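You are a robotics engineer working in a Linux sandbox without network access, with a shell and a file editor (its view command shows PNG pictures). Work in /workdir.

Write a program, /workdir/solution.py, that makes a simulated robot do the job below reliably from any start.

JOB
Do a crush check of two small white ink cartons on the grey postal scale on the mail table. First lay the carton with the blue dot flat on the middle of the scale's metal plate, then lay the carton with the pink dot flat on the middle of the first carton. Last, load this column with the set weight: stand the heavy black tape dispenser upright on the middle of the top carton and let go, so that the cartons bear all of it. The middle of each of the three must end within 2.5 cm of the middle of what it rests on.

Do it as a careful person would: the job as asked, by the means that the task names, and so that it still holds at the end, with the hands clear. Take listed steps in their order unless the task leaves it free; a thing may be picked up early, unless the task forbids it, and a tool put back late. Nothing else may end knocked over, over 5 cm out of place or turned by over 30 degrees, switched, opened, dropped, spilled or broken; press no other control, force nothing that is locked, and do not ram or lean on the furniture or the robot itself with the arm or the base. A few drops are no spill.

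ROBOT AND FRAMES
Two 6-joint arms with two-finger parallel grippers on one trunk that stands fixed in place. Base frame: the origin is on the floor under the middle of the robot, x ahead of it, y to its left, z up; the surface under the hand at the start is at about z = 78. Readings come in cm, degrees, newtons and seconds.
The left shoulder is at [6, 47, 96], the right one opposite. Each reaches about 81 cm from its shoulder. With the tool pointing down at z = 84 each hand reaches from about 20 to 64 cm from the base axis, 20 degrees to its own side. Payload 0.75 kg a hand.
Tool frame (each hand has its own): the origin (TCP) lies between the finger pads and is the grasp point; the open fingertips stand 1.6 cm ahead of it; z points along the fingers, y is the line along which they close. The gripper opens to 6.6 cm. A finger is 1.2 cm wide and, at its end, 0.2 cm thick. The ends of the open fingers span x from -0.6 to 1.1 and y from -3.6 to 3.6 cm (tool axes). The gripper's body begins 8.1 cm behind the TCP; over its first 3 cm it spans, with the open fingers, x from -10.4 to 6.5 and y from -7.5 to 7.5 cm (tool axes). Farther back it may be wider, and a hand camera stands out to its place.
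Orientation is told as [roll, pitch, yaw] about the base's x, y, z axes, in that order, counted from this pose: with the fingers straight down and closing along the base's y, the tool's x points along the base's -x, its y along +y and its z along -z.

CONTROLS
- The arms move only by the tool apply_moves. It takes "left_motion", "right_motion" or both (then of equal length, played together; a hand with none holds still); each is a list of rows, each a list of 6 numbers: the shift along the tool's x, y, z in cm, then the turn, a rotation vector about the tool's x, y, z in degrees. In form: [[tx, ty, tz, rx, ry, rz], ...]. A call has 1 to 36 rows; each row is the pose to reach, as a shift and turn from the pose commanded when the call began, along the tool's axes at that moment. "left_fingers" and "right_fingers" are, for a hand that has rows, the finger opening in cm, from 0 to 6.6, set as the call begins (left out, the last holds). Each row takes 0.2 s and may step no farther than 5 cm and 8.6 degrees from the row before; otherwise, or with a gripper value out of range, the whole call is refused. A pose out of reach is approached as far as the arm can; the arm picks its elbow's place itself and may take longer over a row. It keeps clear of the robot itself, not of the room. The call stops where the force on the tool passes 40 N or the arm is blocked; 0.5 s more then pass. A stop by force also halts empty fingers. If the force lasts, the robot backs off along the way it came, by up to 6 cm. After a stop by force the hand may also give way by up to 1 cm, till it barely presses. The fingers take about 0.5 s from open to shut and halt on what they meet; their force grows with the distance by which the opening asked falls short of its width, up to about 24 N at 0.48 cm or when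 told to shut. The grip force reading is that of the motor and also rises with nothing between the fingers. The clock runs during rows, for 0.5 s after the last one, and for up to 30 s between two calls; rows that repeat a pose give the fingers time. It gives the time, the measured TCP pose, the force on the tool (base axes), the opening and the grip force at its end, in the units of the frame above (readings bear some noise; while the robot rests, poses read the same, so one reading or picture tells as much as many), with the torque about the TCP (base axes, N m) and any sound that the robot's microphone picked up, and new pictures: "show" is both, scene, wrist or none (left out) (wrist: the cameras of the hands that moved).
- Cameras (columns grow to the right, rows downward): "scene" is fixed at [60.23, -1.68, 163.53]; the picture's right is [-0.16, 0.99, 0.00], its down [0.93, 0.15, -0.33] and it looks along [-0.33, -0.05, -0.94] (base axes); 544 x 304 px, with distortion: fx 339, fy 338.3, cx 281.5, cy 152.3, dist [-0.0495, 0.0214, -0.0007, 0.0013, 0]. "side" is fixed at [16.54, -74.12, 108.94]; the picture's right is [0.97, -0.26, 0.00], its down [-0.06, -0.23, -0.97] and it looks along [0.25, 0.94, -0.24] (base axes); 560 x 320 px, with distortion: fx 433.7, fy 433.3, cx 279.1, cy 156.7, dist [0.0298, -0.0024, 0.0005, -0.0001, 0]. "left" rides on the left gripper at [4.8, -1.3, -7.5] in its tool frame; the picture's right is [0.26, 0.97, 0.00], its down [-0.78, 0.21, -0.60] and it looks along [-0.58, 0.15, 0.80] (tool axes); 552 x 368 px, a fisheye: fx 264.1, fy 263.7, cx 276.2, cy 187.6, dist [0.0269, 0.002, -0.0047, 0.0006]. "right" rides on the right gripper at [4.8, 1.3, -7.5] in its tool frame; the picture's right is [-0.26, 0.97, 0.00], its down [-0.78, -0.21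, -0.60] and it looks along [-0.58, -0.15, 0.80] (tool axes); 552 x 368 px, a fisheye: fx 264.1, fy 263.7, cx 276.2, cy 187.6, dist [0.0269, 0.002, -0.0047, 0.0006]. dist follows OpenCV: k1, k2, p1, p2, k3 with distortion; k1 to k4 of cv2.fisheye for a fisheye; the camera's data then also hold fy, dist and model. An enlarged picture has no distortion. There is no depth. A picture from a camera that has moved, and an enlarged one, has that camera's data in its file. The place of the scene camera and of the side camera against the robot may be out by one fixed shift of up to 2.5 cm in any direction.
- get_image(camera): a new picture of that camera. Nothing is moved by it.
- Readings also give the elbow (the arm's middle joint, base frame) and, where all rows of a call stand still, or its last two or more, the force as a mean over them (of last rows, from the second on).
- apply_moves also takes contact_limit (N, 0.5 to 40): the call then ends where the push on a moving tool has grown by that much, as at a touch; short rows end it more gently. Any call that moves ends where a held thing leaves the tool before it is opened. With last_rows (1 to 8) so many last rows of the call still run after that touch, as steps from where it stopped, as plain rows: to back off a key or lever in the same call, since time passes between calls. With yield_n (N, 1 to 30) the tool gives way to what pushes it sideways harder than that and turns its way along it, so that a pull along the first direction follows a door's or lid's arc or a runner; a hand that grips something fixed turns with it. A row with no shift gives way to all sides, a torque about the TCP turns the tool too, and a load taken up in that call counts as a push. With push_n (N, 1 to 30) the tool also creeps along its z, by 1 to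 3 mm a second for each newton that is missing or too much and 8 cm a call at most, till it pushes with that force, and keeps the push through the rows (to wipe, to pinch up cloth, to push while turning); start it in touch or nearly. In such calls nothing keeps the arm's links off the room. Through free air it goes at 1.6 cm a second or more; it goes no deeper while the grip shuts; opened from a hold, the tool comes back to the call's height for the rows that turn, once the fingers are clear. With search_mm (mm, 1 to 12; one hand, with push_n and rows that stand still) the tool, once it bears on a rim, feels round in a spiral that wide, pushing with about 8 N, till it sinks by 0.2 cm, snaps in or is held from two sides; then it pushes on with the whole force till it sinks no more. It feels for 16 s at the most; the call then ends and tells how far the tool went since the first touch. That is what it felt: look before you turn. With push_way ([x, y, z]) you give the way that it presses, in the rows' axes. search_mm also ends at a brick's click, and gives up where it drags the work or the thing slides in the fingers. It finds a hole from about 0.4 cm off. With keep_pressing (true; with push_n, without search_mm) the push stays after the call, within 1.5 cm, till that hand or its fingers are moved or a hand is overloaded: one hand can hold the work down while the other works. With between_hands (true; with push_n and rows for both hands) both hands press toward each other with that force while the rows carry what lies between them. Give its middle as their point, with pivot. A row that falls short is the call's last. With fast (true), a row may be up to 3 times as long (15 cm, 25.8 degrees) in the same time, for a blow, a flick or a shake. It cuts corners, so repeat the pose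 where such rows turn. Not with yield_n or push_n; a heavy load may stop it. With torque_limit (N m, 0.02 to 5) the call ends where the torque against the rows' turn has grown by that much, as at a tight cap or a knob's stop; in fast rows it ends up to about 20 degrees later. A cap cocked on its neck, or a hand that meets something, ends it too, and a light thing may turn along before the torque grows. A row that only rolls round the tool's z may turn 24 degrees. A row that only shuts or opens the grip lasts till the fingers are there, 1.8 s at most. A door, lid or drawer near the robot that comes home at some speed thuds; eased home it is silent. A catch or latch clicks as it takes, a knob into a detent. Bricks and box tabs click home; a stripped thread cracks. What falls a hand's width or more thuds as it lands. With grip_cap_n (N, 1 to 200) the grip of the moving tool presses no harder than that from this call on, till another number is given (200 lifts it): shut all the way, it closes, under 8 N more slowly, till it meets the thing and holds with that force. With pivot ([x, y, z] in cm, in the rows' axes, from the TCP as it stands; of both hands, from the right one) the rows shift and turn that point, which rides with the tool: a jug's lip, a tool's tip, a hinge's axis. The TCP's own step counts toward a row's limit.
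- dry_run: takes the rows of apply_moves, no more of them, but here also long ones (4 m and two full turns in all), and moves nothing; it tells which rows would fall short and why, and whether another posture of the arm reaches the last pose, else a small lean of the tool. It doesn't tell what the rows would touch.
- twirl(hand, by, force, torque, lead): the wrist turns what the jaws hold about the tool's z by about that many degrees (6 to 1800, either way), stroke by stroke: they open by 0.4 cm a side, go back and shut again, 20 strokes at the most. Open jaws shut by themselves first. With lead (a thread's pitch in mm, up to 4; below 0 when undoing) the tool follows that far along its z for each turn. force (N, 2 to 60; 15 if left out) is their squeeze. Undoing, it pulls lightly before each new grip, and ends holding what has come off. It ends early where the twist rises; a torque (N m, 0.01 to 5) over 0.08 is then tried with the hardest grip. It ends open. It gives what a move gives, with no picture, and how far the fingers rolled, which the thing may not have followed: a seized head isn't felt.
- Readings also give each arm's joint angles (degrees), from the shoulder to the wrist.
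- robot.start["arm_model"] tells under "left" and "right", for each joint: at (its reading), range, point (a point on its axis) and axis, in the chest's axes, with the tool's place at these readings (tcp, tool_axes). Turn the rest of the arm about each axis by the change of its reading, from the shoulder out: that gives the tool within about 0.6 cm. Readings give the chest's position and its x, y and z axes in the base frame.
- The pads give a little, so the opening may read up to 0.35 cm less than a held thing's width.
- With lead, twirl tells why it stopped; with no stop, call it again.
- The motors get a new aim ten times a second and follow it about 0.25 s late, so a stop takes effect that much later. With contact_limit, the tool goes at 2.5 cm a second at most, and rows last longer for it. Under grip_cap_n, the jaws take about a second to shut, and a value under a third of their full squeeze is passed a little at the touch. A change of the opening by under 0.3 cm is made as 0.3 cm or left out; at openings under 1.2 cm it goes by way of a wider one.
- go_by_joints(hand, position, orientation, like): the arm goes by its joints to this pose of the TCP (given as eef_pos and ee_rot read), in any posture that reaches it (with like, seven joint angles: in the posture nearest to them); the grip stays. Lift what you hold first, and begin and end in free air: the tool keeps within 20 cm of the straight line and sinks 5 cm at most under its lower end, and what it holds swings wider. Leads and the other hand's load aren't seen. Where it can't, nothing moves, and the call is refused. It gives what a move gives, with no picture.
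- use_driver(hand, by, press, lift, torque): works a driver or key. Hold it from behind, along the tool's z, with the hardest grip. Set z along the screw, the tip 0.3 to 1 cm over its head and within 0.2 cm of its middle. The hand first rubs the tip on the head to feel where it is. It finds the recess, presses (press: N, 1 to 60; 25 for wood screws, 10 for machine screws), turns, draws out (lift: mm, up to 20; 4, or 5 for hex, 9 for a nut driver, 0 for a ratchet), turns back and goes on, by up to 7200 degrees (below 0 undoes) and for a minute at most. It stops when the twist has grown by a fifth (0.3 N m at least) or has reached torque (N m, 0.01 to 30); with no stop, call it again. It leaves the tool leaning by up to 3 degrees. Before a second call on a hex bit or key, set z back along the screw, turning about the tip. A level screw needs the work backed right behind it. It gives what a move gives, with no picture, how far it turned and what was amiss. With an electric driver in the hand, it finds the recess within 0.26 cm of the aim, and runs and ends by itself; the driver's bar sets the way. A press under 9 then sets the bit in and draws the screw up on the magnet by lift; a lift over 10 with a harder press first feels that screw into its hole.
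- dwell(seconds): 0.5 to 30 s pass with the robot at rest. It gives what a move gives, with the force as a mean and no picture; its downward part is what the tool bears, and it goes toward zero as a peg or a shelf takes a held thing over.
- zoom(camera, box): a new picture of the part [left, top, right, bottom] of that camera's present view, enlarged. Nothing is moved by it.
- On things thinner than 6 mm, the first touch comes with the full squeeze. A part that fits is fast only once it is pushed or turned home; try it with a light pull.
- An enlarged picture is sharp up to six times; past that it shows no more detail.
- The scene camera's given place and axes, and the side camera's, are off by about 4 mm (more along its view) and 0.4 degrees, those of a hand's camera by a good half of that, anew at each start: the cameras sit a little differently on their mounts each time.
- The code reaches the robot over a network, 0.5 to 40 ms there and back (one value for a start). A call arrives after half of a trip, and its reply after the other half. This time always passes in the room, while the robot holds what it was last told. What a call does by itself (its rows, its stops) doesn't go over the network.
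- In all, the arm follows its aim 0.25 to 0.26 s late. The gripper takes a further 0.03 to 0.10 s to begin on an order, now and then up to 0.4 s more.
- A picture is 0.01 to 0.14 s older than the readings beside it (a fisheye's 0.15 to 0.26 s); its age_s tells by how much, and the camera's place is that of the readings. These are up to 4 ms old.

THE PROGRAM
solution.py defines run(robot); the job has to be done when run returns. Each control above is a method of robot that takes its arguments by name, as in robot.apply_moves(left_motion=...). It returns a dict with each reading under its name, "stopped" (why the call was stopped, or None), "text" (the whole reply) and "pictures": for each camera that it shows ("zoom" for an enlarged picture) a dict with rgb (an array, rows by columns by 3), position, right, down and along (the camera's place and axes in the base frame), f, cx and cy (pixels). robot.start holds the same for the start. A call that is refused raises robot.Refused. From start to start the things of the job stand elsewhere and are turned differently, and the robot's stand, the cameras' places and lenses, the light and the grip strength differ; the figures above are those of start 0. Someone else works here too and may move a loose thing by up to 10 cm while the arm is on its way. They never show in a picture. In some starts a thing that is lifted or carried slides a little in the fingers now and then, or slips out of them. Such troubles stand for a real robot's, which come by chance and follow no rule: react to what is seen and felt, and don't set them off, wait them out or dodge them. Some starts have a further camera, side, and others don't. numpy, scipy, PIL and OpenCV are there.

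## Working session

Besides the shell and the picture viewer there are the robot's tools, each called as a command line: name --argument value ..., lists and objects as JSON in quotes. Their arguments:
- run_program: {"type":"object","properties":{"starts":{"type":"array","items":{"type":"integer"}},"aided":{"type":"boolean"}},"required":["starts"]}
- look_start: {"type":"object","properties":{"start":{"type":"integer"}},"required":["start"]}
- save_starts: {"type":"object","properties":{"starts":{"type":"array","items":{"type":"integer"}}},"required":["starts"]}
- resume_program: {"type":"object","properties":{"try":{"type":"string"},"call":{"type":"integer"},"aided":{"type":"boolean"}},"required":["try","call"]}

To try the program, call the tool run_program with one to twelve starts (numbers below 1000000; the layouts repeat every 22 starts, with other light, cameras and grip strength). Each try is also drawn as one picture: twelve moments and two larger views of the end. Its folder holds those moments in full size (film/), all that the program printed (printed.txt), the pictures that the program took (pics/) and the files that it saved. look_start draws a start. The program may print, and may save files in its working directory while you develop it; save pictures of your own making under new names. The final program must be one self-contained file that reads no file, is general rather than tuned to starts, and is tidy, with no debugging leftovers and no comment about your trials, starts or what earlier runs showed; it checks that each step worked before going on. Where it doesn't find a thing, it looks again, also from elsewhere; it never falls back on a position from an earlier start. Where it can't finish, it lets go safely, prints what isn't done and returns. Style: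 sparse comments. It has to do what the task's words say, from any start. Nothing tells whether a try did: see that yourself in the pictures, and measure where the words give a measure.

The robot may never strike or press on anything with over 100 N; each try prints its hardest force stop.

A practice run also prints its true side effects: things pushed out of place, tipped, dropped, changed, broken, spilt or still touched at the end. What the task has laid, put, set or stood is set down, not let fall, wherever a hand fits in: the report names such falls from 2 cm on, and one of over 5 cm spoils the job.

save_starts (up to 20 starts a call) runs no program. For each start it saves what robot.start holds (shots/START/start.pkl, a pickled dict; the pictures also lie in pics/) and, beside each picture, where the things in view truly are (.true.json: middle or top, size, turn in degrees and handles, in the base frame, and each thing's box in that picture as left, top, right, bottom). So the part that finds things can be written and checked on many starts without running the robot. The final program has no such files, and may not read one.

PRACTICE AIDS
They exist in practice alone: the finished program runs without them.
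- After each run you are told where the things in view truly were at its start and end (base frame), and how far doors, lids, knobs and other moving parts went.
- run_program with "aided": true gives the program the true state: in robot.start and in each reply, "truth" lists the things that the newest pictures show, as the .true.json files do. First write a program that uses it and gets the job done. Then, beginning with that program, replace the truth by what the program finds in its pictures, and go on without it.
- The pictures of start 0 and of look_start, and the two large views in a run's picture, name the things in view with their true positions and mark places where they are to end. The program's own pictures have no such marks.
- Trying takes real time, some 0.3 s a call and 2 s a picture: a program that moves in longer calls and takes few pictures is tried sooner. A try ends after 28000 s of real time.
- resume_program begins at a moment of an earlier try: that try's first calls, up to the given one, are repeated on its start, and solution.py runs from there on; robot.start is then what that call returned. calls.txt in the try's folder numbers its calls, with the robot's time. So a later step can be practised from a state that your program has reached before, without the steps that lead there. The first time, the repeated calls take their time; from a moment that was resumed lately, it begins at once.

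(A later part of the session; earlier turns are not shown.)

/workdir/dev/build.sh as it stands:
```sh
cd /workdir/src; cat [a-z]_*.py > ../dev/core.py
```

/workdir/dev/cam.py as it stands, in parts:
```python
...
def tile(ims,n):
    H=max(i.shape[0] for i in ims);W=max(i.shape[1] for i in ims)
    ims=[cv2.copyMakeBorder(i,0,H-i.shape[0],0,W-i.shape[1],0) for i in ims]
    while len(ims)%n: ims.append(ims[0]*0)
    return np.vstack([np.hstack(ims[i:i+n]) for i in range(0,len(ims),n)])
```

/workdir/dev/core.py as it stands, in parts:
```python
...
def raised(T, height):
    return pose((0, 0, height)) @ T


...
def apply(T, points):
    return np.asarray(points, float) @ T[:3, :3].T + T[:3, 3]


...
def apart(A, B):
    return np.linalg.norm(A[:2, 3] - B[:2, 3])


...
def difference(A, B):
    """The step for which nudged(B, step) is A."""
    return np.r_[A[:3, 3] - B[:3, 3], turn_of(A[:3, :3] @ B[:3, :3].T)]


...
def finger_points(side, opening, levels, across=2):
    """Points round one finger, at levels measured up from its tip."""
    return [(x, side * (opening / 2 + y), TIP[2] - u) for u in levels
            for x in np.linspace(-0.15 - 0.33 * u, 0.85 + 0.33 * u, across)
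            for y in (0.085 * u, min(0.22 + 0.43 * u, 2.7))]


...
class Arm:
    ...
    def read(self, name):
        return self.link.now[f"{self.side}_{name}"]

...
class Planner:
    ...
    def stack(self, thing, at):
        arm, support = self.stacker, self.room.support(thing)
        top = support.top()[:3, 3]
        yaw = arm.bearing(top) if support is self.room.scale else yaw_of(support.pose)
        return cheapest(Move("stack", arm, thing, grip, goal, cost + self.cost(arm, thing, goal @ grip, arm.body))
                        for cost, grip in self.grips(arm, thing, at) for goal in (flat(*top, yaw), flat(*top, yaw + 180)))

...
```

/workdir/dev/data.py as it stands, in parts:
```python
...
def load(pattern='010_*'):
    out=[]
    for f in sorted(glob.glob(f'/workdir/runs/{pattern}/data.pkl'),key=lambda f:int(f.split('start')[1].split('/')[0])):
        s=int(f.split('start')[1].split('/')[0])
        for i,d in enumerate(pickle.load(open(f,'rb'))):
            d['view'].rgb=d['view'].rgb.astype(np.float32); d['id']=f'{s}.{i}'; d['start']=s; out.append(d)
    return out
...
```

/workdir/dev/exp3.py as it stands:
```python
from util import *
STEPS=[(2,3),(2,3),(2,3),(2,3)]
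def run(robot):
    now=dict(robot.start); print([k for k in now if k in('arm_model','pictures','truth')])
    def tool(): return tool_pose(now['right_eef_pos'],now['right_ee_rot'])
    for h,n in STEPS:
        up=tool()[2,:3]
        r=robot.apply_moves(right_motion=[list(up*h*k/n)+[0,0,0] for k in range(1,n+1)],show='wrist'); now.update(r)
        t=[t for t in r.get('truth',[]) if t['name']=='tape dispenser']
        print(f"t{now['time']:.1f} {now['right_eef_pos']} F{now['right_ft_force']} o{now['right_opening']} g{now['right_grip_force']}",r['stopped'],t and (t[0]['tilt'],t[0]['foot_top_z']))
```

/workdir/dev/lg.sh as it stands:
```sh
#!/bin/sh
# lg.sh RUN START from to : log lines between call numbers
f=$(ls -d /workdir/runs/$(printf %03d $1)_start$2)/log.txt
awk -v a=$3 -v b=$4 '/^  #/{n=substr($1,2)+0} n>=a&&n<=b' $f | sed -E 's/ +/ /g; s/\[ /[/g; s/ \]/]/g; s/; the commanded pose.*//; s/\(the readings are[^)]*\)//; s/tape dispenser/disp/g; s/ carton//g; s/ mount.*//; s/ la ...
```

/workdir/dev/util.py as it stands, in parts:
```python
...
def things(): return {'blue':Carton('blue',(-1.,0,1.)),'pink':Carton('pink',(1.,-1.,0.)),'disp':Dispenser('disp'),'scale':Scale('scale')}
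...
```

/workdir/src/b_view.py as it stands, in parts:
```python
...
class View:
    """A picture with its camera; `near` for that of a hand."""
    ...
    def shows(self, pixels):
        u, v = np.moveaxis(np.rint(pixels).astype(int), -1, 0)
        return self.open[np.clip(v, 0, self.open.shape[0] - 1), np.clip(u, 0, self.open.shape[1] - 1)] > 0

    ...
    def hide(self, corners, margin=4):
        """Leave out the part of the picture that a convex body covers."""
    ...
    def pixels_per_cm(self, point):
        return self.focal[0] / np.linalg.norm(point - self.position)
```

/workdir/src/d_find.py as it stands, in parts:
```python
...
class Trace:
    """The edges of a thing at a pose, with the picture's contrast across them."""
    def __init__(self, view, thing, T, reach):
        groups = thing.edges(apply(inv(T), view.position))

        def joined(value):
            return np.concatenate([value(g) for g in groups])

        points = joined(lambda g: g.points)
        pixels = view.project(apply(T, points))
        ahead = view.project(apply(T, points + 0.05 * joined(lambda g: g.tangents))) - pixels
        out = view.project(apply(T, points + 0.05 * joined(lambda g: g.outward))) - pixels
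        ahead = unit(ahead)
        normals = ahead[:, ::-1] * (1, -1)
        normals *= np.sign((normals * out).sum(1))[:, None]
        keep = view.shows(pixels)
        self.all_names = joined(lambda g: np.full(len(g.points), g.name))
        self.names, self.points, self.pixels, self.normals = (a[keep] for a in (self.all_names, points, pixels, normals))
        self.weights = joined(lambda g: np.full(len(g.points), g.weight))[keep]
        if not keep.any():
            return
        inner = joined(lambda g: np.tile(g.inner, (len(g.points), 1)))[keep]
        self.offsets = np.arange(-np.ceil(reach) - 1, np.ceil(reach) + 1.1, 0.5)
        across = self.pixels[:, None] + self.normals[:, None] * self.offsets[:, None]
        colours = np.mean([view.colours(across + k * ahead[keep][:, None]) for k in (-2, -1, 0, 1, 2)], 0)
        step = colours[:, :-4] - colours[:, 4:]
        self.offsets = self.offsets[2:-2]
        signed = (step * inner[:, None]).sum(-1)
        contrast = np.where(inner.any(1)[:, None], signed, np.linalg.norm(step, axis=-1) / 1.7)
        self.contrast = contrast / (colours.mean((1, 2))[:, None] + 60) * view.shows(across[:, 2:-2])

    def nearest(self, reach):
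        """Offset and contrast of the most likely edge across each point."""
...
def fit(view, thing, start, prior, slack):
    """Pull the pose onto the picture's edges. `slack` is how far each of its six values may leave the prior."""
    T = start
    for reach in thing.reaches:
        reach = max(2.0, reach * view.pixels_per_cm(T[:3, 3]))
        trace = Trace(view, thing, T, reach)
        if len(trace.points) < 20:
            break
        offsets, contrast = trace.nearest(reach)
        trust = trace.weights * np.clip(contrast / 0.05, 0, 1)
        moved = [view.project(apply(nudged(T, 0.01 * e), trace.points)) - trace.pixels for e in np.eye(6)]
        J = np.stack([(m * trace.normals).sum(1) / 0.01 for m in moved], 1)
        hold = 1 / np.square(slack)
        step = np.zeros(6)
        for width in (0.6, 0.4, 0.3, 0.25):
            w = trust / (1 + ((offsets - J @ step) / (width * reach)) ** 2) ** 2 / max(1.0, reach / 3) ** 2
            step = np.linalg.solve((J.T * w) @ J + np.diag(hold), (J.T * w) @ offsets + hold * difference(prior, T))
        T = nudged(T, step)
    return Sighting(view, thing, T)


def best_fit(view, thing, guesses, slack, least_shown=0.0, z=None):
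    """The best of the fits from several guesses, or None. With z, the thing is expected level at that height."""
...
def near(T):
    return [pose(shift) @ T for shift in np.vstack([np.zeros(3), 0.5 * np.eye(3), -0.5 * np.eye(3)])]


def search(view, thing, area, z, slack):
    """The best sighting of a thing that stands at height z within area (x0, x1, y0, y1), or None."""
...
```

resume_program --try "011_start1" --call 110 --aided true

```text
start 1: the program ran to its end; ended at 201 s after 4 calls; force stops 0; side effects: desk tape is still touched; picture: runs/015_start1/film.png
truly, at the start (base frame, cm): cyan ink box middle [39.9, -10.4, 79.2], turned 90.0 degrees; postal scale pan top [51.0, 17.0, 82.4], turned -90.0 degrees; magenta ink box middle [47.9, 0.1, 79.2], turned 90.0 degrees; tape dispenser middle [37.1, -21.3, 81.6], turned -180.0 degrees; postal scale unit switch middle [38.8, 10.0, 81.5], turned to -7.0 degrees (shut -7.0, open 7.0); disc duplicator check button middle [64.7, -17.3, 95.5], slid to -0.0 (shut 0.0, open 0.2); postal scale tare button middle [38.8, 22.2, 81.3], slid to -0.0 (shut 0.0, open 0.2); disc duplicator copy button middle [64.7, -14.0, 95.5], slid to -0.0 (shut 0.0, open 0.2); blunt pencil middle [52.0, -30.2, 78.4], turned -93.0 degrees; postal scale power button middle [38.8, 24.8, 81.3], slid to -0.0 (shut 0.0, open 0.2); blunt pencil middle [55.0, -30.2, 78.4], turned -84.0 degrees; scale pan middle [51.0, 17.0, 82.1], slid to 0.05 (shut -0.1, open 0.7); postal scale middle [48.0, 17.0, 79.5], turned -90.0 degrees; disc duplicator power switch middle [69.0, -17.0, 98.5], turned to -7.0 degrees (shut -7.0, open 7.0); duplicator master tray middle [70.7, -11.0, 87.3], slid to 0.0 (shut 0.0, open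 14.5); duplicator copy tray middle [70.7, -11.0, 80.5], slid to 0.0 (shut 0.0, open 14.5)
truly, at the end (base frame, cm): cyan ink box middle [52.3, 16.5, 83.5], turned -122.0 degrees; postal scale pan top [51.0, 17.0, 82.3], turned -90.0 degrees; magenta ink box middle [52.5, 16.4, 85.9], turned 59.0 degrees; tape dispenser middle [35.8, -22.3, 85.1], turned 179.0 degrees; blunt pencil middle [52.0, -30.2, 78.4], turned -93.0 degrees; blunt pencil middle [55.0, -30.2, 78.4], turned -84.0 degrees; disc duplicator check button middle [64.7, -17.3, 95.5], slid to -0.0 (shut 0.0, open 0.2); mail table far left drawer middle [48.3, -2.3, 65.6], slid to 0.0 (shut 0.0, open 35.2); disc duplicator copy button middle [64.7, -14.0, 95.5], slid to -0.0 (shut 0.0, open 0.2); postal scale unit switch middle [38.8, 10.0, 81.5], turned to -7.0 degrees (shut -7.0, open 7.0); coaster heat press power switch middle [55.5, -49.0, 80.1], turned to -7.0 degrees (shut -7.0, open 7.0); postal scale power button middle [38.8, 24.8, 81.3], slid to -0.0 (shut 0.0, open 0.2); coaster with transfer middle [40.0, -56.0, 78.2], turned -85.0 degrees; disc duplicator power switch middle [69.0, -17.0, 98.5], turned to -7.0 degrees (shut -7.0, open 7.0); duplicator master tray middle [70.7, -11.0, 87.3], slid to 0.0 (shut 0.0, open 14.5); postal scale tare button middle [38.8, 22.2, 81.3], slid to -0.0 (shut 0.0, open 0.2)
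truly, parts that move: postal scale unit switch turns from -7 (shut) to 7 (open) degrees: -7 at the start, -7 to -7 on the way, -7 at the end; disc duplicator check button slides from 0 (shut) to 2 (open) mm: -0 at the start, -0 to -0 on the way, -0 at the end; postal scale tare button slides from 0 (shut) to 2 (open) mm: -0 at the start, -0 to -0 on the way, -0 at the end; disc duplicator copy button slides from 0 (shut) to 2 (open) mm: -0 at the start, -0 to -0 on the way, -0 at the end; postal scale power button slides from 0 (shut) to 2 (open) mm: -0 at the start, -0 to -0 on the way, -0 at the end; scale pan slides from -1 (shut) to 7 (open) mm: 0.5 at the start, 0.5 to 3.7 on the way, 0.7 at the end; disc duplicator power switch turns from -7 (shut) to 7 (open) degrees: -7 at the start, -7 to -7 on the way, -7 at the end; duplicator master tray slides from 0 (shut) to 145 (open) mm: 0 at the start, 0 to 0 on the way, 0 at the end
['truth', 'pictures', 'arm_model']
t196.8 [36.74, -21.35, 80.42] F[2.1, 0.5, -14.1] o5.78 g33.1 None (2, [78.0, 85.4])
t198.4 [36.52, -21.5, 82.37] F[0.4, -0.6, -7.3] o5.8 g33.1 None (0, [78.0, 85.2])
t199.5 [36.39, -21.69, 83.83] F[-1.1, -1.5, -17.5] o5.8 g32.9 None (1, [79.4, 86.8])
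t200.7 [36.37, -21.69, 85.84] F[0.3, -1.3, -16.8] o5.8 g32.9 None (1, [81.4, 88.8])
```

```bash
cd /workdir; sed -i 's/^STEPS=.*/STEPS=[(1.0,1)]*9+[(0,5)]*2/' dev/exp3.py; sh dev/lg.sh 11 1 158 200 | grep -v "search\|error\|fit \|zoom" | head -70; sh dev/lg.sh 11 2 52 62 | grep -v "search\|error\|fit \|zoom"
```

```text
 #158 279.6s r 5r [38.78 -15.09 81.56] F[3.2 2.4 6.7] o6.59 
 #159 281.2s r 5r [38.77 -15.01 80.33] F[2.4 3.8 6.] o6.59 
 best disp: (38.2,-15.2,78.1 y14 t1.7) m0.55 r0.69 t1.0 s0.91 TRUE(38.7,-15.7,78.0 y13 t0)@160
 fingers 0
 #161 283.3s r 5r [38.76 -15.02 80.31] F[3.7 3.8 9.6] o5.78 
 #162 284.8s r 5r [38.45 -15.34 80.66] F[-3.1 -2.4 -15.7] o5.78 
SET_DOWN
 #163 286.9s r 14r [39.15 -10.83 84.34] F[13.1 17.3 1.7] o1.62 stopped in row 8 (right hand): the held thing left the tool
PRINT the right arm stopped: stopped in row 8 (right hand): the held thing left the tool
RECOVER
LOWER_AND_LET_GO
 #164 288.1s r 3r [39.16 -10.94 84.37] F[11. 16.1 7.8] o1.60 
 #165 289.2s r 3r [39.17 -10.94 84.36] F[-3.3 -0.6 11.7] o1.60 
 touch True 4.15 miss [-0.68 -0.12 -4.09]
 #166 289.9s r 1r [39.15 -10.95 84.39] F[10.6 16.9 -3.5] o1.60 
 fingers 6.6
 #167 291.8s r 5r [39.19 -11.47 84.1] F[10.8 12.9 -3.2] o6.59 
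 #168 294.8s r 12r [38.96 -11.74 89.42] F[-2.4 -1.2 -9.5] o6.59 
 #169 297.5s r 11r [39.06 -11.65 95.37] F[-2. -1.8 -9.3] o6.59 
 #170 298.3s r 0r [38.89 -11.88 95.58] F[-10.6 -11.3 -4.8] o6.59 
SURVEY
 #171 301.8s r 15r [25.44 -44.95 104.56] F[11.7 2.5 4.9] o6.59 
APPROACH
plan relay disp right x0.4 z0.7 p12 h0 c1.7 from (38.0,-12.0,78.0 y14 t0.0) to (39.8,-0.5,78.0 y0 t0.0)
 #175 313.4s r 21r [34.8 -12.68 90.81] F[2.4 3.3 6.] o6.59 
 #176 get_image 'right'}
plan relay disp right x0.4 z0.7 p12 h0 c1.7 from (37.9,-10.5,77.9 y14 t0.0) to (39.8,-0.5,78.0 y0 t0.0)
PRINT relay: disp, right hand
TAKE
LINE_UP
 #177 318.6s r 12r [38.43 -10.51 85.71] F[2.3 4.8 5.9] o6.59 
 best disp: (38.0,-10.7,78.0 y14 t0.1) m0.90 r0.98 t1.0 s0.95 TRUE(38.3,-11.4,78.0 y12 t0)@178
 #179 320.0s r 4r [38.4 -10.6 84.61] F[2.6 4.4 6.1] o6.59 
 #180 321.5s r 5r [38.39 -10.58 82.97] F[3.1 4.4 5.4] o6.59 
 #181 323.1s r 5r [38.39 -10.59 81.57] F[3.1 3.4 5.8] o6.59 
 #182 324.6s r 5r [38.3 -10.7 80.17] F[-2.5 -4.3 3.7] o6.59 
 best disp: (37.9,-10.7,78.1 y13 t0.5) m0.58 r0.78 t1.0 s0.89 TRUE(38.3,-11.4,78.0 y12 t0)@183
 fingers 0
 #184 327.1s r 5r [38.3 -10.68 80.03] F[2.3 3.6 8.3] o5.78 
 #185 328.6s r 5r [38.02 -10.96 80.29] F[-1.3 -2.4 -15.7] o5.78 
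SET_DOWN
 #186 331.5s r 12r [40.36 -0.99 83.88] F[-14. -25.9 1.9] o5.78 
 #187 get_image 'right'}
 best disp: (39.7,-1.2,78.1 y3 t2.2) m0.80 r0.87 t1.0 s0.80 TRUE(40.0,-1.7,78.1 y1 t2)@187
 load True moved [1.04 -0.22 3.63] [1.01 0.1 -3.13]
 #188 334.8s r 6r [40.42 -0.58 84.08] F[-7.4 -10.5 -7.1] o5.78 
 #189 336.1s r 4r [40.42 -0.77 83.91] F[13.5 22.2 -5.3] o5.78 
 #190 337.4s r 4r [40.23 -0.7 83.92] F[16.8 24.1 -10.2] o5.78 
 #191 338.8s r 4r [40.64 -0.43 84.7] F[1.8 3. -17.4] o5.78 
 #192 340.1s r 3r [40.56 -0.65 84.38] F[-9.5 -15.6 -4.3] o5.78 stopped in row 3 (right hand): the force on the tool passed its limit at 40 N 
PRINT the right arm stopped: stopped in row 3 (right hand): the force on the tool passed its limit at 40 N 
RECOVER
 #193 342.0s r 6r [40.39 -0.71 84.88] F[-2.6 -3.8 -3.6] o5.78 stopped in row 6 (right hand): the force on the tool passed its limit at 40 N 
PRINT the right arm stopped: stopped in row 6 (right hand): the force on the tool passed its limit at 40 N 
RECOVER
 #194 343.7s r 6r [40.42 -0.69 85.91] F[16.7 23.8 -22.2] o5.78 
 #195 344.6s r 0r [40.19 -0.99 85.77] F[4.1 3.6 0.1] o5.78 
SET_DOWN
 #196 346.5s r 5r [40.11 -1.18 85.72] F[-1.5 -2.1 -2.9] o5.78 stopped in row 5 (right hand): the force on the tool passed its limit at 40 N 
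PRINT the right arm stopped: stopped in row 5 (right hand): the force on the tool passed its limit at 40 N 
RECOVER
 #197 348.2s r 6r [39.78 -1.46 86.14] F[15.1 23.9 -25.4] o5.78 
 #198 349.1s r 0r [39.55 -1.83 85.74] F[-5.2 -9.5 -2.3] o5.78 
SET_DOWN
 #199 351.3s r 6r [40.21 -1.09 87.15] F[-4.1 -7.2 -4.] o5.78 stopped in row 6 (right hand): the force on the tool passed its limit at 40 N 
PRINT the right arm stopped: stopped in row 6 (right hand): the force on the tool passed its limit at 40 N 
RECOVER
 #200 353.0s r 6r [39.9 -1.54 87.5] F[16.3 23.4 -24.] o5.78 
 #52 111.8s l 23r [25.19 45.01 104.64] F[11.2 -2.7 2.5] o6.60 
 #53 116.4s r 20r [35.72 -21.21 91.05] F[3.2 1.2 8.1] o6.60 
 #54 get_image 'right'}
plan relay disp right x0.4 z0.7 p12 h0 c4.2 from (39.0,-20.5,77.7 y3 t0.0) to (36.2,-7.2,78.0 y75 t0.0)
PRINT relay: disp, right hand
TAKE
LINE_UP
 #55 121.8s r 12r [39.5 -20.44 85.44] F[2.7 2.1 6.1] o6.60 
 best disp: (39.1,-20.8,77.8 y3 t0.4) m0.98 r0.98 t1.0 s0.94 TRUE(39.2,-20.2,78.0 y0 t0)@56
 #57 123.2s r 4r [39.59 -20.65 84.47] F[1.5 2.3 6.4] o6.60 
 #58 124.7s r 5r [39.58 -20.83 82.8] F[2.4 3.2 6.1] o6.60 
 #59 126.2s r 5r [39.58 -20.83 81.43] F[2.2 2.8 6.6] o6.60 
 #60 127.8s r 5r [39.55 -20.84 79.98] F[-2.4 -0.3 5.1] o6.60 
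 best disp: (39.2,-20.9,78.0 y2 t0.2) m0.50 r0.70 t1.0 s0.84 TRUE(39.2,-20.2,78.0 y0 t0)@61
 fingers 0
 #62 129.8s r 5r [39.55 -20.81 79.96] F[-3.3 0.1 7.] o5.76 
```

resume_program --try "011_start1" --call 110 --aided true

```text
start 1: the program ran to its end; ended at 206 s after 11 calls; force stops 0; side effects: desk tape is still touched; picture: runs/016_start1/film.png
truly, at the start (base frame, cm): cyan ink box middle [39.9, -10.4, 79.2], turned 90.0 degrees; postal scale pan top [51.0, 17.0, 82.4], turned -90.0 degrees; magenta ink box middle [47.9, 0.1, 79.2], turned 90.0 degrees; tape dispenser middle [37.1, -21.3, 81.6], turned -180.0 degrees; postal scale unit switch middle [38.8, 10.0, 81.5], turned to -7.0 degrees (shut -7.0, open 7.0); disc duplicator check button middle [64.7, -17.3, 95.5], slid to -0.0 (shut 0.0, open 0.2); postal scale tare button middle [38.8, 22.2, 81.3], slid to -0.0 (shut 0.0, open 0.2); disc duplicator copy button middle [64.7, -14.0, 95.5], slid to -0.0 (shut 0.0, open 0.2); blunt pencil middle [52.0, -30.2, 78.4], turned -93.0 degrees; postal scale power button middle [38.8, 24.8, 81.3], slid to -0.0 (shut 0.0, open 0.2); blunt pencil middle [55.0, -30.2, 78.4], turned -84.0 degrees; scale pan middle [51.0, 17.0, 82.1], slid to 0.05 (shut -0.1, open 0.7); postal scale middle [48.0, 17.0, 79.5], turned -90.0 degrees; disc duplicator power switch middle [69.0, -17.0, 98.5], turned to -7.0 degrees (shut -7.0, open 7.0); duplicator master tray middle [70.7, -11.0, 87.3], slid to 0.0 (shut 0.0, open 14.5); duplicator copy tray middle [70.7, -11.0, 80.5], slid to 0.0 (shut 0.0, open 14.5)
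truly, at the end (base frame, cm): cyan ink box middle [52.3, 16.5, 83.5], turned -122.0 degrees; postal scale pan top [51.0, 17.0, 82.3], turned -90.0 degrees; magenta ink box middle [52.5, 16.4, 85.9], turned 59.0 degrees; tape dispenser middle [35.1, -22.8, 82.1], turned 179.0 degrees; blunt pencil middle [52.0, -30.2, 78.4], turned -93.0 degrees; blunt pencil middle [55.0, -30.2, 78.4], turned -84.0 degrees; disc duplicator check button middle [64.7, -17.3, 95.5], slid to -0.0 (shut 0.0, open 0.2); mail table far left drawer middle [48.3, -2.3, 65.6], slid to 0.0 (shut 0.0, open 35.2); disc duplicator copy button middle [64.7, -14.0, 95.5], slid to -0.0 (shut 0.0, open 0.2); postal scale unit switch middle [38.8, 10.0, 81.5], turned to -7.0 degrees (shut -7.0, open 7.0); coaster heat press power switch middle [55.5, -49.0, 80.1], turned to -7.0 degrees (shut -7.0, open 7.0); postal scale power button middle [38.8, 24.8, 81.3], slid to -0.0 (shut 0.0, open 0.2); coaster with transfer middle [40.0, -56.0, 78.2], turned -85.0 degrees; disc duplicator power switch middle [69.0, -17.0, 98.5], turned to -7.0 degrees (shut -7.0, open 7.0); postal scale tare button middle [38.8, 22.2, 81.3], slid to -0.0 (shut 0.0, open 0.2); duplicator master tray middle [70.7, -11.0, 87.3], slid to 0.0 (shut 0.0, open 14.5)
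truly, parts that move: postal scale unit switch turns from -7 (shut) to 7 (open) degrees: -7 at the start, -7 to -7 on the way, -7 at the end; disc duplicator check button slides from 0 (shut) to 2 (open) mm: -0 at the start, -0 to -0 on the way, -0 at the end; postal scale tare button slides from 0 (shut) to 2 (open) mm: -0 at the start, -0 to -0 on the way, -0 at the end; disc duplicator copy button slides from 0 (shut) to 2 (open) mm: -0 at the start, -0 to -0 on the way, -0 at the end; postal scale power button slides from 0 (shut) to 2 (open) mm: -0 at the start, -0 to -0 on the way, -0 at the end; scale pan slides from -1 (shut) to 7 (open) mm: 0.5 at the start, 0.5 to 0.5 on the way, 0.5 at the end; disc duplicator power switch turns from -7 (shut) to 7 (open) degrees: -7 at the start, -7 to -7 on the way, -7 at the end; duplicator master tray slides from 0 (shut) to 145 (open) mm: 0 at the start, 0 to 0 on the way, 0 at the end
['truth', 'pictures', 'arm_model']
t196.4 [37.15, -20.98, 80.34] F[3.0, -1.0, -7.8] o5.78 g33.1 None (1, [78.0, 85.3])
t197.1 [36.69, -21.33, 80.42] F[2.1, 0.4, -14.7] o5.78 g33.2 None (2, [78.0, 85.4])
t197.8 [36.57, -21.49, 81.44] F[-2.2, -2.1, -10.2] o5.96 g0.3 None (0, [78.0, 85.2])
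t199.1 [36.26, -21.6, 81.98] F[-1.3, -1.7, -16.4] o5.8 g33.0 None (1, [78.4, 85.9])
t199.8 [36.26, -21.6, 82.88] F[-1.8, -1.6, -17.3] o5.8 g33.0 None (1, [79.3, 86.8])
t200.6 [36.21, -21.67, 83.83] F[-1.0, -0.4, -17.0] o5.8 g33.1 None (1, [80.3, 87.7])
t201.8 [36.38, -21.55, 85.18] F[-2.2, -3.3, 1.7] o1.72 g32.7 stopped in row 1 (right hand): the held thing left the tool; the commanded pose is now the measured one (1, [78.0, 85.4])
t202.5 [36.1, -21.84, 85.16] F[-1.6, -1.2, -4.7] o1.72 g33.2 None (2, [78.0, 85.4])
t203.2 [35.85, -22.09, 85.4] F[-1.5, -1.3, -17.6] o1.7 g33.0 None (3, [78.1, 85.8])
t204.8 [35.88, -22.05, 85.48] F[0.9, 1.2, -16.0] o1.7 g33.0 None (3, [78.2, 85.8])
t206.3 [35.92, -22.03, 85.52] F[1.6, 1.1, -16.8] o1.7 g33.3 None (3, [78.3, 85.9])
```

```bash
cd /workdir; for r in 010 011; do echo $r; grep -h "TRUE" runs/${r}_start2/log.txt | grep "blue" | sed -E 's/.*TRUE/TRUE/' | uniq | head -8; done; sh dev/lg.sh 11 2 62 66 | grep -v "search\|error\|fit \|zoom"; grep -h "load " runs/011_start*/log.txt | cut -c1-100; cat runs/013_start2/printed.txt | cut -c1-130
```

```text
010
011
TRUE(33.7,-7.9,78.0 y0 t0)@7
TRUE(33.7,-7.9,78.0 y0 t0)@11
TRUE(33.7,-7.9,78.0 y0 t0)@13
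TRUE(33.7,-7.9,78.0 y0 t0)@16
TRUE(52.3,16.6,85.2 y-32 t2)@20
TRUE(52.1,16.5,82.3 y-33 t0)@32
 #62 129.8s r 5r [39.55 -20.81 79.96] F[-3.3 0.1 7.] o5.76 
 #63 131.3s r 5r [39.07 -21.19 80.51] F[-0.8 -0.7 -19.] o5.76 
SET_DOWN
 #64 136.3s r 25r [37.18 -9.44 84.34] F[4.2 5.3 1.6] o1.52 stopped in row 20 (right hand): the held thing left the tool
PRINT the right arm stopped: stopped in row 20 (right hand): the held thing left the tool
RECOVER
LOWER_AND_LET_GO
 #65 137.4s r 3r [37.19 -9.43 84.33] F[1.5 -0.3 5.9] o1.52 
 #66 138.5s r 3r [37.39 -9.31 84.28] F[-0.5 -2. 12.5] o1.52 
    load True moved [-0.11  0.17  0.06] [-1.78 -0.69  0.21]
    load True moved [-0.06  0.16 -0.06] [-0.01 -0.19 -0.21]
    load True moved [-0.01 -0.04  0.36] [ 2.47 -0.18 -0.25]
    load True moved [ 0.02  0.01 -0.  ] [-0.91  0.33 -0.38]
    load True moved [ 1.04 -0.22  3.63] [ 1.01  0.1  -3.13]
    load True moved [0.06 0.06 0.33] [ 1.05  0.17 -0.09]
    load True moved [-0.   -0.06  0.03] [ 0.43 -0.46  0.04]
    load True moved [ 1.14 -0.26  1.94] [0.84 6.   0.52]
    load True moved [ 0.01  0.01 -0.04] [-0.17  0.34 -0.19]
hold 0.4 0.7 12
  shut t21.7 tipz 0.52 F[2.9 3.1 9.4] o5.76 g33.2 | tilt 0 foot [78.0, 85.2]
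  up1.5 t24.2 tipz 0.71 F[  0.4   0.4 -16.5] o5.76 g33.1 | tilt 1 foot [78.0, 85.6]
  up3 t27.6 tipz 3.34 F[ -0.2   0.1 -17.4] o5.76 g33.1 | tilt 1 foot [80.7, 88.1]
  dwell t31.1 tipz 3.52 F[  2.    2.4 -16.4] o5.76 g32.7 | tilt 1 foot [80.9, 88.3]
  carry t33.3 tipz 3.47 F[-12.6 -11.3  -4.2] o5.76 g33.0 | tilt 1 foot [80.8, 88.2]
hold 0.4 2.6 4
  shut t59.9 tipz 2.49 F[ 4.9  3.1 10.4] o5.76 g32.5 | tilt 0 foot [78.0, 85.2]
  up1.5 t62.5 tipz 3.37 F[  4.    2.9 -16.5] o5.76 g33.2 | tilt 1 foot [78.8, 86.2]
  up3 t65.4 tipz 5.55 F[  6.7   5.4 -15.1] o5.76 g32.6 | tilt 0 foot [81.0, 88.3]
  dwell t69.0 tipz 5.68 F[  6.2   4.3 -14.8] o5.76 g33.3 | tilt 0 foot [81.2, 88.4]
  carry t71.1 tipz 5.13 F[-12.9 -11.4  -4.5] o5.76 g33.0 | tilt 0 foot [80.6, 87.9]
hold 0.4 1.5 12
  shut t96.3 tipz 1.25 F[ 3.   2.9 10.4] o5.76 g33.1 | tilt 0 foot [78.0, 85.2]
  up1.5 t98.9 tipz 1.77 F[  0.3  -0.3 -18.1] o5.76 g32.8 | tilt 2 foot [78.3, 85.9]
  up3 t102.0 tipz 4.28 F[  0.1   1.7 -16.8] o5.76 g32.8 | tilt 1 foot [80.2, 87.7]
  dwell t105.6 tipz 4.47 F[  2.4   2.7 -15.5] o5.76 g33.1 | tilt 1 foot [80.4, 87.9]
  carry t107.7 tipz 3.93 F[-12.3 -11.6  -3.9] o5.76 g33.0 | tilt 1 foot [79.6, 87.1]grep: runs/010_start2/log.txt: No such file or directory
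```

```bash
cd /workdir/dev; cat data.py | head -60; grep -n "best tape" ../runs/011_start4/log.txt | cut -c1-150 | head -8; ls ../runs/011_start2/pics | head -30 | tr '\n' ' '
```

```text
from util import *
import os
def load(pattern='010_*'):
    out=[]
    for f in sorted(glob.glob(f'/workdir/runs/{pattern}/data.pkl'),key=lambda f:int(f.split('start')[1].split('/')[0])):
        s=int(f.split('start')[1].split('/')[0])
        for i,d in enumerate(pickle.load(open(f,'rb'))):
            d['view'].rgb=d['view'].rgb.astype(np.float32); d['id']=f'{s}.{i}'; d['start']=s; out.append(d)
    return out
def bgr(v,k=1): return cv2.resize(np.clip(v.rgb[:,:,::-1],0,255).astype(np.uint8),None,fx=k,fy=k,interpolation=cv2.INTER_CUBIC)
def crop(v,th,T,size=380,pad=25,show=True):
    p=v.project(apply(T,th.hull())); lo=np.clip(p.min(0)-pad,0,None).astype(int); hi=(p.max(0)+pad).astype(int)
    k=min(4,size/max(hi-lo)); im=bgr(v,k)
    if show: draw(im,v,th,T,k)
    return im[int(lo[1]*k):int(hi[1]*k),int(lo[0]*k):int(hi[0]*k)][:size,:size].copy()
143:    best tape dispenser: (54.1,-8.3,78.3 y-0 t0.4) m1.00 r0.83 t1.0 s0.89  TRUE(54.5,-9.1,78.0 y0 t0)@62
150:    best tape dispenser: (54.2,-7.9,77.8 y-0 t1.1) m0.17 r0.59 t1.0 s0.77  TRUE(54.5,-9.1,78.0 y0 t0)@67
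167:    best tape dispenser: (54.1,-8.3,78.2 y-1 t0.6) m1.00 r0.85 t1.0 s0.84  TRUE(54.5,-9.1,78.0 y0 t0)@72
175:    best tape dispenser: (53.7,-8.2,78.1 y-0 t0.3) m0.09 r0.49 t1.0 s0.70  TRUE(54.5,-9.1,78.0 y-0 t0)@78
192:    best tape dispenser: (54.1,-8.3,78.2 y-0 t0.5) m1.00 r0.85 t1.0 s0.85  TRUE(54.5,-9.1,78.0 y-0 t0)@83
199:    best tape dispenser: (54.1,-8.2,78.4 y-0 t1.2) m0.17 r0.51 t1.0 s0.73  TRUE(54.5,-9.1,78.0 y-0 t0)@88
216:    best tape dispenser: (54.1,-8.3,78.2 y-0 t0.6) m1.00 r0.73 t1.0 s0.96  TRUE(54.5,-9.1,78.0 y-0 t0)@93
223:    best tape dispenser: (54.2,-8.1,77.8 y-1 t1.8) m0.35 r0.51 t1.0 s0.86  TRUE(54.5,-9.1,78.0 y-0 t0)@98
000_left.json 000_left.png 000_right.json 000_right.png 000_scene.json 000_scene.png 000_side.json 000_side.png 006_zoom.json 006_zoom.png 007_zoom.json 007_zoom.png 008_zoom.json 008_zoom.png 011_left.json 011_left.png 013_left.json 013_left.png 016_zoom.json 016_zoom.png 019_zoom.json 019_zoom.png 025_left.json 025_left.png 039_left.json 039_left.png 044_right.json 044_right.png 049_zoom.json 049_zoom.png 
```

```bash
cd /workdir/dev; cat > rv.py <<'E'
"""rebuild the views of a run: rv.view(run,start,call) -> View, record"""
from util import *
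import re,os
def folder(run,start): return f'/workdir/runs/{int(run):03d}_start{start}'
def picture(run,start,n):
    f=glob.glob(f'{folder(run,start)}/pics/{int(n):03d}_*.png')[0]
    d=json.load(open(f[:-4]+'.json')); d['rgb']=cv2.imread(f)[:,:,::-1]
    return d
def records(run,start): return {r['n']:r for r in pickle.load(open(folder(run,start)+'/views.pkl','rb'))}
def view(run,start,n):
    r=records(run,start)[int(n)]; v=View(picture(run,start,n),near=True); v.axes,v.position=r['axes'],r['position']
    for side in(-1,1):
        root=[(x,side*(r['opening']/2+.5),-7) for x in(-2.5,2.5)]
        v.hide(apply(r['tool'],finger_points(side,r['opening'],(0,5.7))+root))
    return v,r
def bgr(v,k=1): return cv2.resize(np.clip(v.rgb[:,:,::-1],0,255).astype(np.uint8),None,fx=k,fy=k,interpolation=cv2.INTER_CUBIC)
def marked(v,th,T,k=1,gamma=1):
    im=bgr(v,k)
    if gamma!=1: im=(255*(im/255.)**gamma).astype(np.uint8)
    close=max(1.0,.07*v.pixels_per_cm(T[:3,3])); tr=Trace(v,th,T,3*close)
    if len(tr.points)<1: return im
    o,c=tr.nearest(3*close); good=(abs(o)<close)&(c>.01)
    for p,n,g in zip(tr.pixels,tr.names,good):
        cv2.circle(im,(int(((p[0]+.5)*k-.5)*16),int(((p[1]+.5)*k-.5)*16)),30 if g else 24,(0,255,0) if g else (0,0,255),-1,cv2.LINE_AA,4)
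    return im
TH={'blue carton':things()['blue'],'pink carton':things()['pink'],'tape dispenser':things()['disp'],'scale':things()['scale']}
E
cat ../runs/011_start2/pics/061_zoom.json | head -c 600; cat > t_d.py <<'E'
from rv import *
ims=[]
for s,n in((2,61),(4,67),(4,78),(1,187)):
    v,r=view(11,s,n); th=TH['tape dispenser']; T=r['poses']['tape dispenser'] if r['load'] is None else raised(r['tool']@r['held'],-3.6)
    seen=best_fit(v,th,near(T),(2,2,1,2,2,4)); print(s,n,v.rgb.shape,seen.mark,seen.rim,seen.shown,difference(seen.pose,T))
    im=marked(v,th,seen.pose,1,.6); k=640/im.shape[1]; ims.append(cv2.resize(im,None,fx=k,fy=k,interpolation=cv2.INTER_AREA))
cv2.imwrite('m1.png',tile(ims,2))
E
python3 t_d.py
```

```text
cat: ../runs/011_start2/pics/061_zoom.json: No such file or directory
Traceback (most recent call last):
  File "/workdir/dev/t_d.py", line 4, in <module>
    v,r=view(11,s,n); th=TH['tape dispenser']; T=r['poses']['tape dispenser'] if r['load'] is None else raised(r['tool']@r['held'],-3.6)
        ~~~~^^^^^^^^
  File "/workdir/dev/rv.py", line 11, in view
    r=records(run,start)[int(n)]; v=View(picture(run,start,n),near=True); v.axes,v.position=r['axes'],r['position']
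                                         ~~~~~~~^^^^^^^^^^^^^
  File "/workdir/dev/rv.py", line 6, in picture
    f=glob.glob(f'{folder(run,start)}/pics/{int(n):03d}_*.png')[0]
      ~~~~~~~~~~~~~~~~~~~~~~~~~~~~~~~~~~~~~~~~~~~~~~~~~~~~~~~~~^^^
IndexError: list index out of range
```

View /workdir/dev/m1.png

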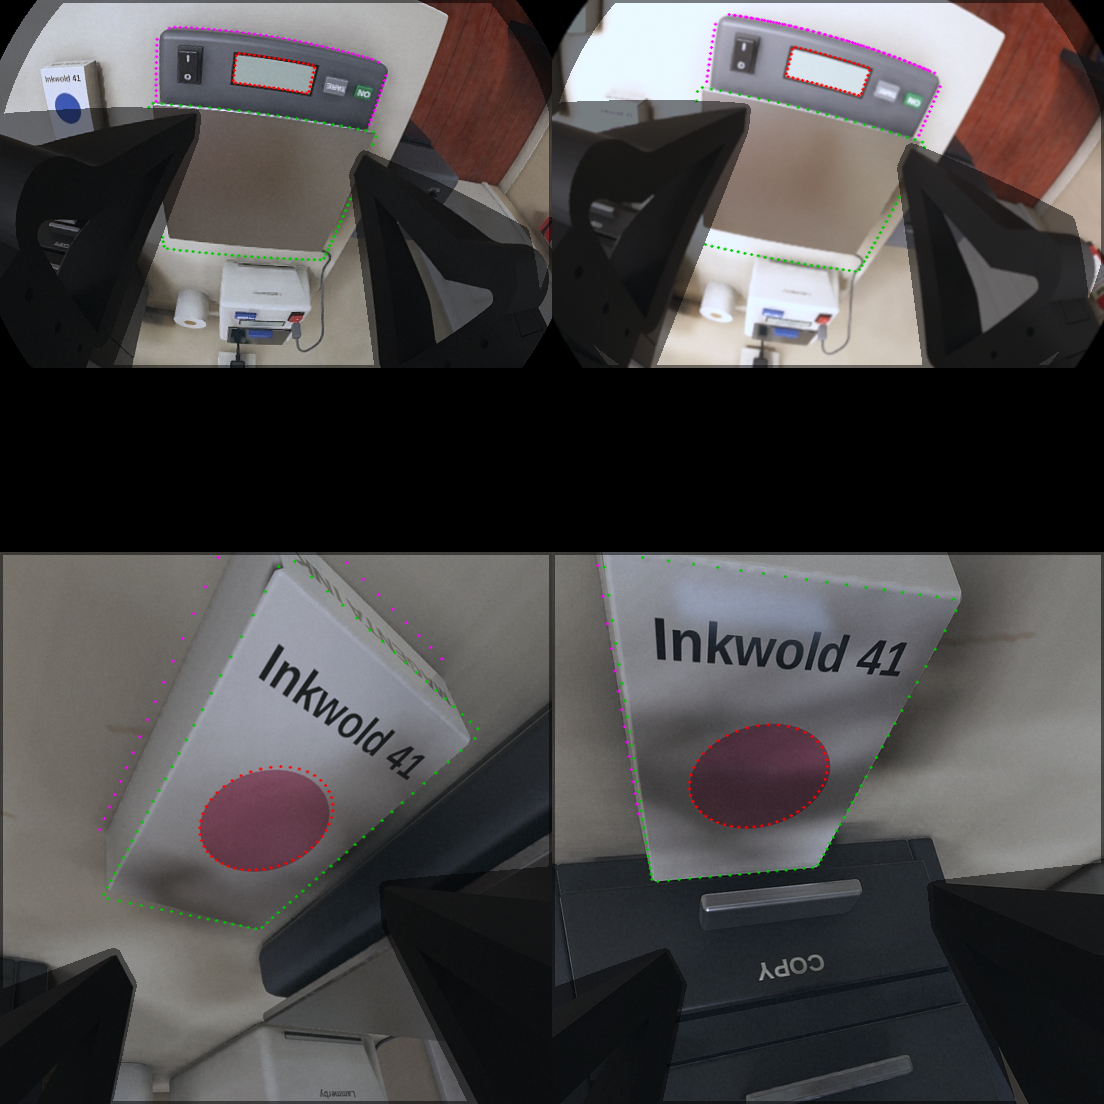

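```bash
cd /workdir/dev; python3 - <<'E'
s=open('rv.py').read()
s=s.replace("""    f=glob.glob(f'{folder(run,start)}/pics/{int(n):03d}_*.png')[0]
""","""    F=folder(run,start); calls=[int(l.split()[0]) for l in open(F+'/calls.txt') if re.search('zoom|get_image',l)]
    files=sorted((f for f in glob.glob(F+'/pics/*.png') if not f.split('/')[-1].startswith('000')),key=lambda f:int(f.split('/')[-1].split('_')[0]))
    f=dict(zip(calls,files))[int(n)]
""")
open('rv.py','w').write(s)
E
cat ../runs/011_start2/pics/049_zoom.json | head -c 500; python3 t_d.py
```

```text
{"position": [48.81, -4.33, 86.44], "right": [-0.5127, 0.8353, 0.1984], "down": [0.2482, -0.0769, 0.9656], "along": [0.8219, 0.5444, -0.1679], "f": 422.4, "cx": 255.8, "cy": 456.5, "age_s": 0.162}2 61 (552, 552, 3) 0.5 0.6983554523730673 0.8387096774193549 [ 0.01 -0.1   0.14 -0.17 -0.01 -0.61]
4 67 (552, 552, 3) 0.16884369448967973 0.5899871988046275 0.7733333333333333 [ 0.05  0.3  -0.47  1.05  0.27 -0.04]
4 78 (552, 552, 3) 0.09059438058430813 0.4853108924929269 0.7 [-0.49  0.03 -0.16 -0.17  0.21 -0.22]
1 187 (368, 552, 3) 0.8602484588362935 0.8032786885245902 0.8012820512820513 [-0.32 -0.27 -0.15 -1.52  0.03  2.93]
```

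View /workdir/dev/m1.png

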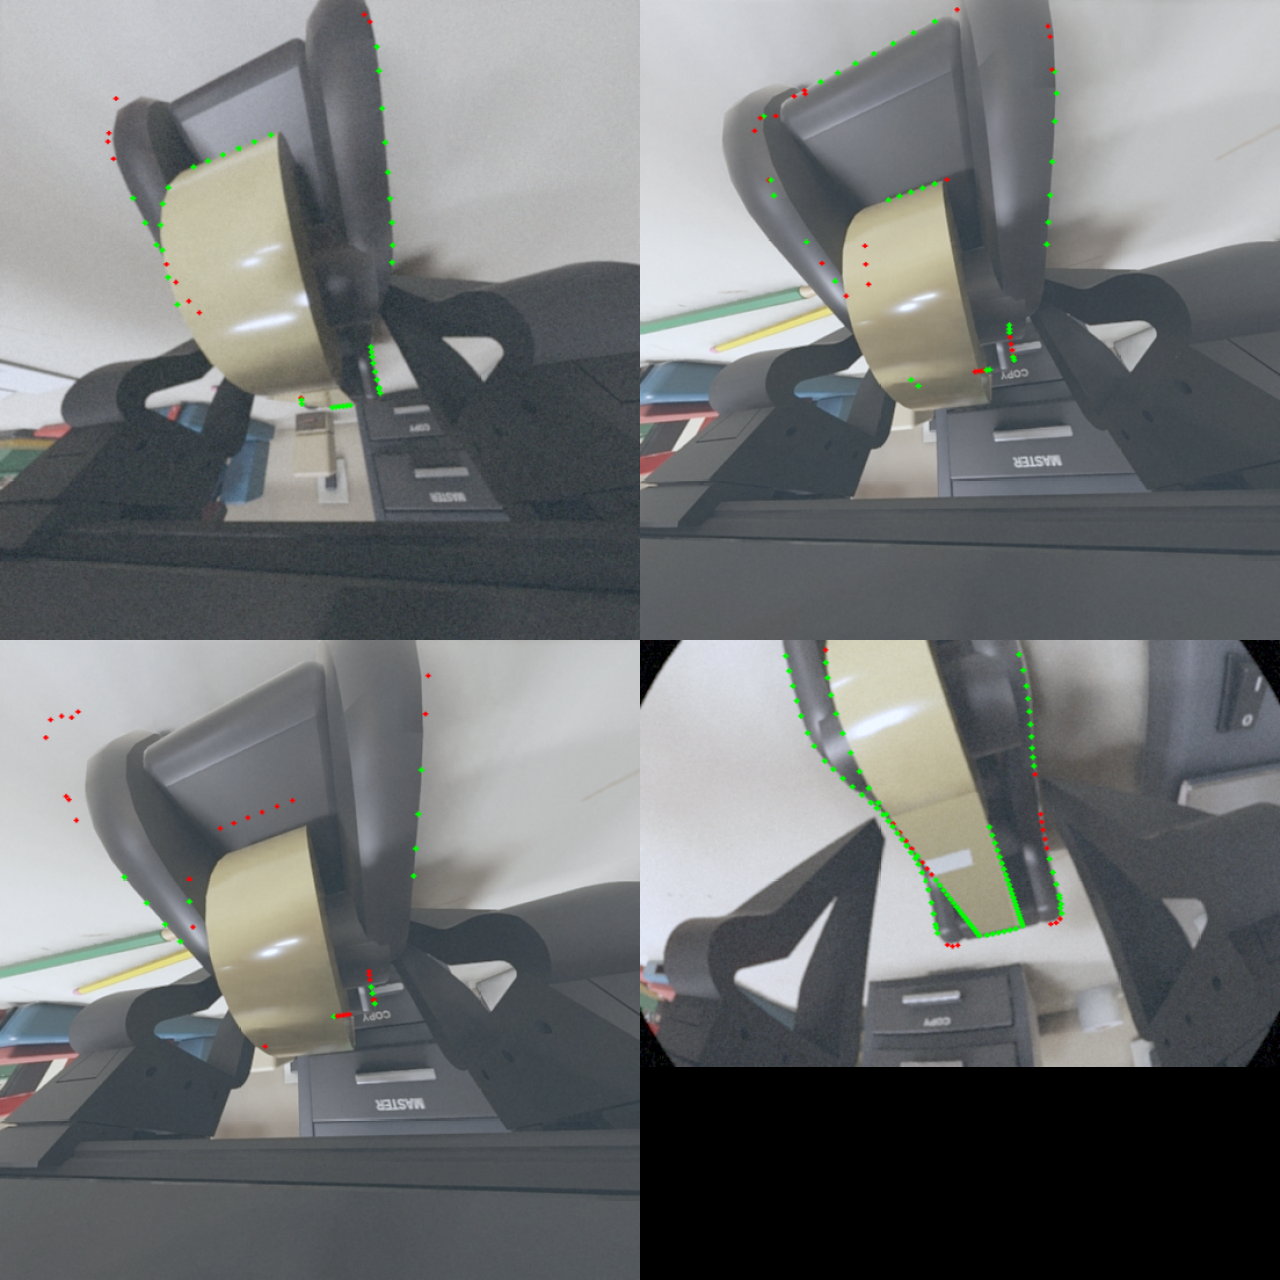

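```bash
cd /workdir; python3 - <<'E'
s=open('src/d_find.py').read()
s=s.replace("""        normals *= np.sign((normals * out).sum(1))[:, None]
        keep = view.shows(pixels)
""","""        normals *= np.sign((normals * out).sum(1))[:, None]
        # Edges that are nearer than the thing's origin are searched in wider steps.
        nearness = np.linalg.norm(T[:3, 3] - view.position) / np.linalg.norm(apply(T, points) - view.position, axis=1)
        normals *= np.maximum(1, nearness / 1.2)[:, None] ** 1.5
        keep = view.shows(pixels)
""")
s=s.replace("""        J = np.stack([(m * trace.normals).sum(1) / 0.01 for m in moved], 1)
""","""        J = np.stack([(m * trace.normals).sum(1) / 0.01 for m in moved], 1) / np.square(trace.normals).sum(1)[:, None]
""")
open('src/d_find.py','w').write(s)
E
sh dev/build.sh; cd dev; cat > t_d.py <<'E'
from rv import *
ims=[]; th=TH['tape dispenser']; k=0
for s in (1,2,4):
  R=records(11,s)
  for n,r in R.items():
    T=r['poses']['tape dispenser']
    if r['load'] or T is None or apart(r['tool'],T)>3 or r['tool'][2,3]>82.5 or r['opening']<6: continue
    v,r=view(11,s,n)
    seen=best_fit(v,th,near(T),(2,2,1,2,2,4)); k+=1
    if k%2: print(s,n,r['side'],f'm{seen.mark:.2f} r{seen.rim:.2f} t{seen.tint:.1f} s{seen.shown:.2f}',difference(seen.pose,T))
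    im=marked(v,th,seen.pose,1,.6); ims.append(cv2.resize(im,(420,420),interpolation=cv2.INTER_AREA)[:330])
cv2.imwrite('m1.png',tile(ims[::len(ims)//6+1][:6],3))
E
python3 t_d.py
```

```text
1 109 right m0.50 r0.79 t1.0 s0.83 [-0.11  0.03  0.02  0.19  0.35 -0.29]
1 160 right m0.58 r0.91 t1.0 s0.88 [-0.02  0.01  0.11  0.05 -0.66 -0.56]
1 218 left m0.42 r0.69 t0.0 s0.84 [ 0.09  0.04  0.13  0.37 -0.65  0.7 ]
1 240 left m0.33 r0.69 t0.0 s0.82 [ 0.09  0.1   0.08  0.45 -0.43  0.75]
1 260 left m0.42 r0.71 t1.0 s0.84 [ 0.01  0.05  0.07  0.55 -0.39  0.58]
2 61 right m0.50 r0.77 t1.0 s0.84 [ 0.01 -0.1   0.13 -0.2  -0.02 -0.62]
2 96 right m0.50 r0.58 t0.8 s0.87 [ 0.28 -0.19 -0.06  0.7  -1.61  0.86]
2 116 right m0.77 r0.51 t1.0 s0.88 [ 0.28 -0.16 -0.11  0.34 -1.83  0.83]
2 137 right m0.50 r0.81 t0.0 s0.84 [ 0.04 -0.15  0.01  0.07 -0.43 -0.48]
2 157 right m0.58 r0.77 t0.0 s0.86 [ 0.11 -0.1   0.11  0.06 -0.7  -0.74]
2 178 right m0.29 r0.59 t0.5 s0.88 [ 0.21  0.29 -0.01  0.04  0.25 -0.93]
2 200 right m0.23 r0.58 t0.4 s0.88 [ 0.23  0.44 -0.14  1.11  0.21 -1.27]
2 220 right m0.50 r0.61 t0.0 s0.86 [ 0.05 -0.09  0.03  0.43  0.25 -0.79]
4 78 right m0.25 r0.69 t1.0 s0.73 [-0.02  0.06  0.22  0.22 -1.58 -0.34]
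4 98 right m0.25 r0.64 t1.0 s0.79 [ 0.02  0.01  0.2   0.11 -1.82 -0.41]
4 122 right m0.25 r0.71 t1.0 s0.72 [-0.08  0.03 -0.01  0.29  0.07  0.02]
4 144 right m0.25 r0.71 t1.0 s0.74 [-0.13  0.04  0.    0.59  0.57 -0.2 ]
4 167 right m0.25 r0.67 t1.0 s0.73 [-0.13  0.05  0.04  0.39  0.42  0.07]
4 194 right m0.16 r0.58 t1.0 s0.77 [ 0.57  0.05  0.36 -0.26  1.01  0.06]
4 215 right m0.17 r0.66 t1.0 s0.72 [-0.1   0.09  0.01  0.89  0.6  -0.09]
```

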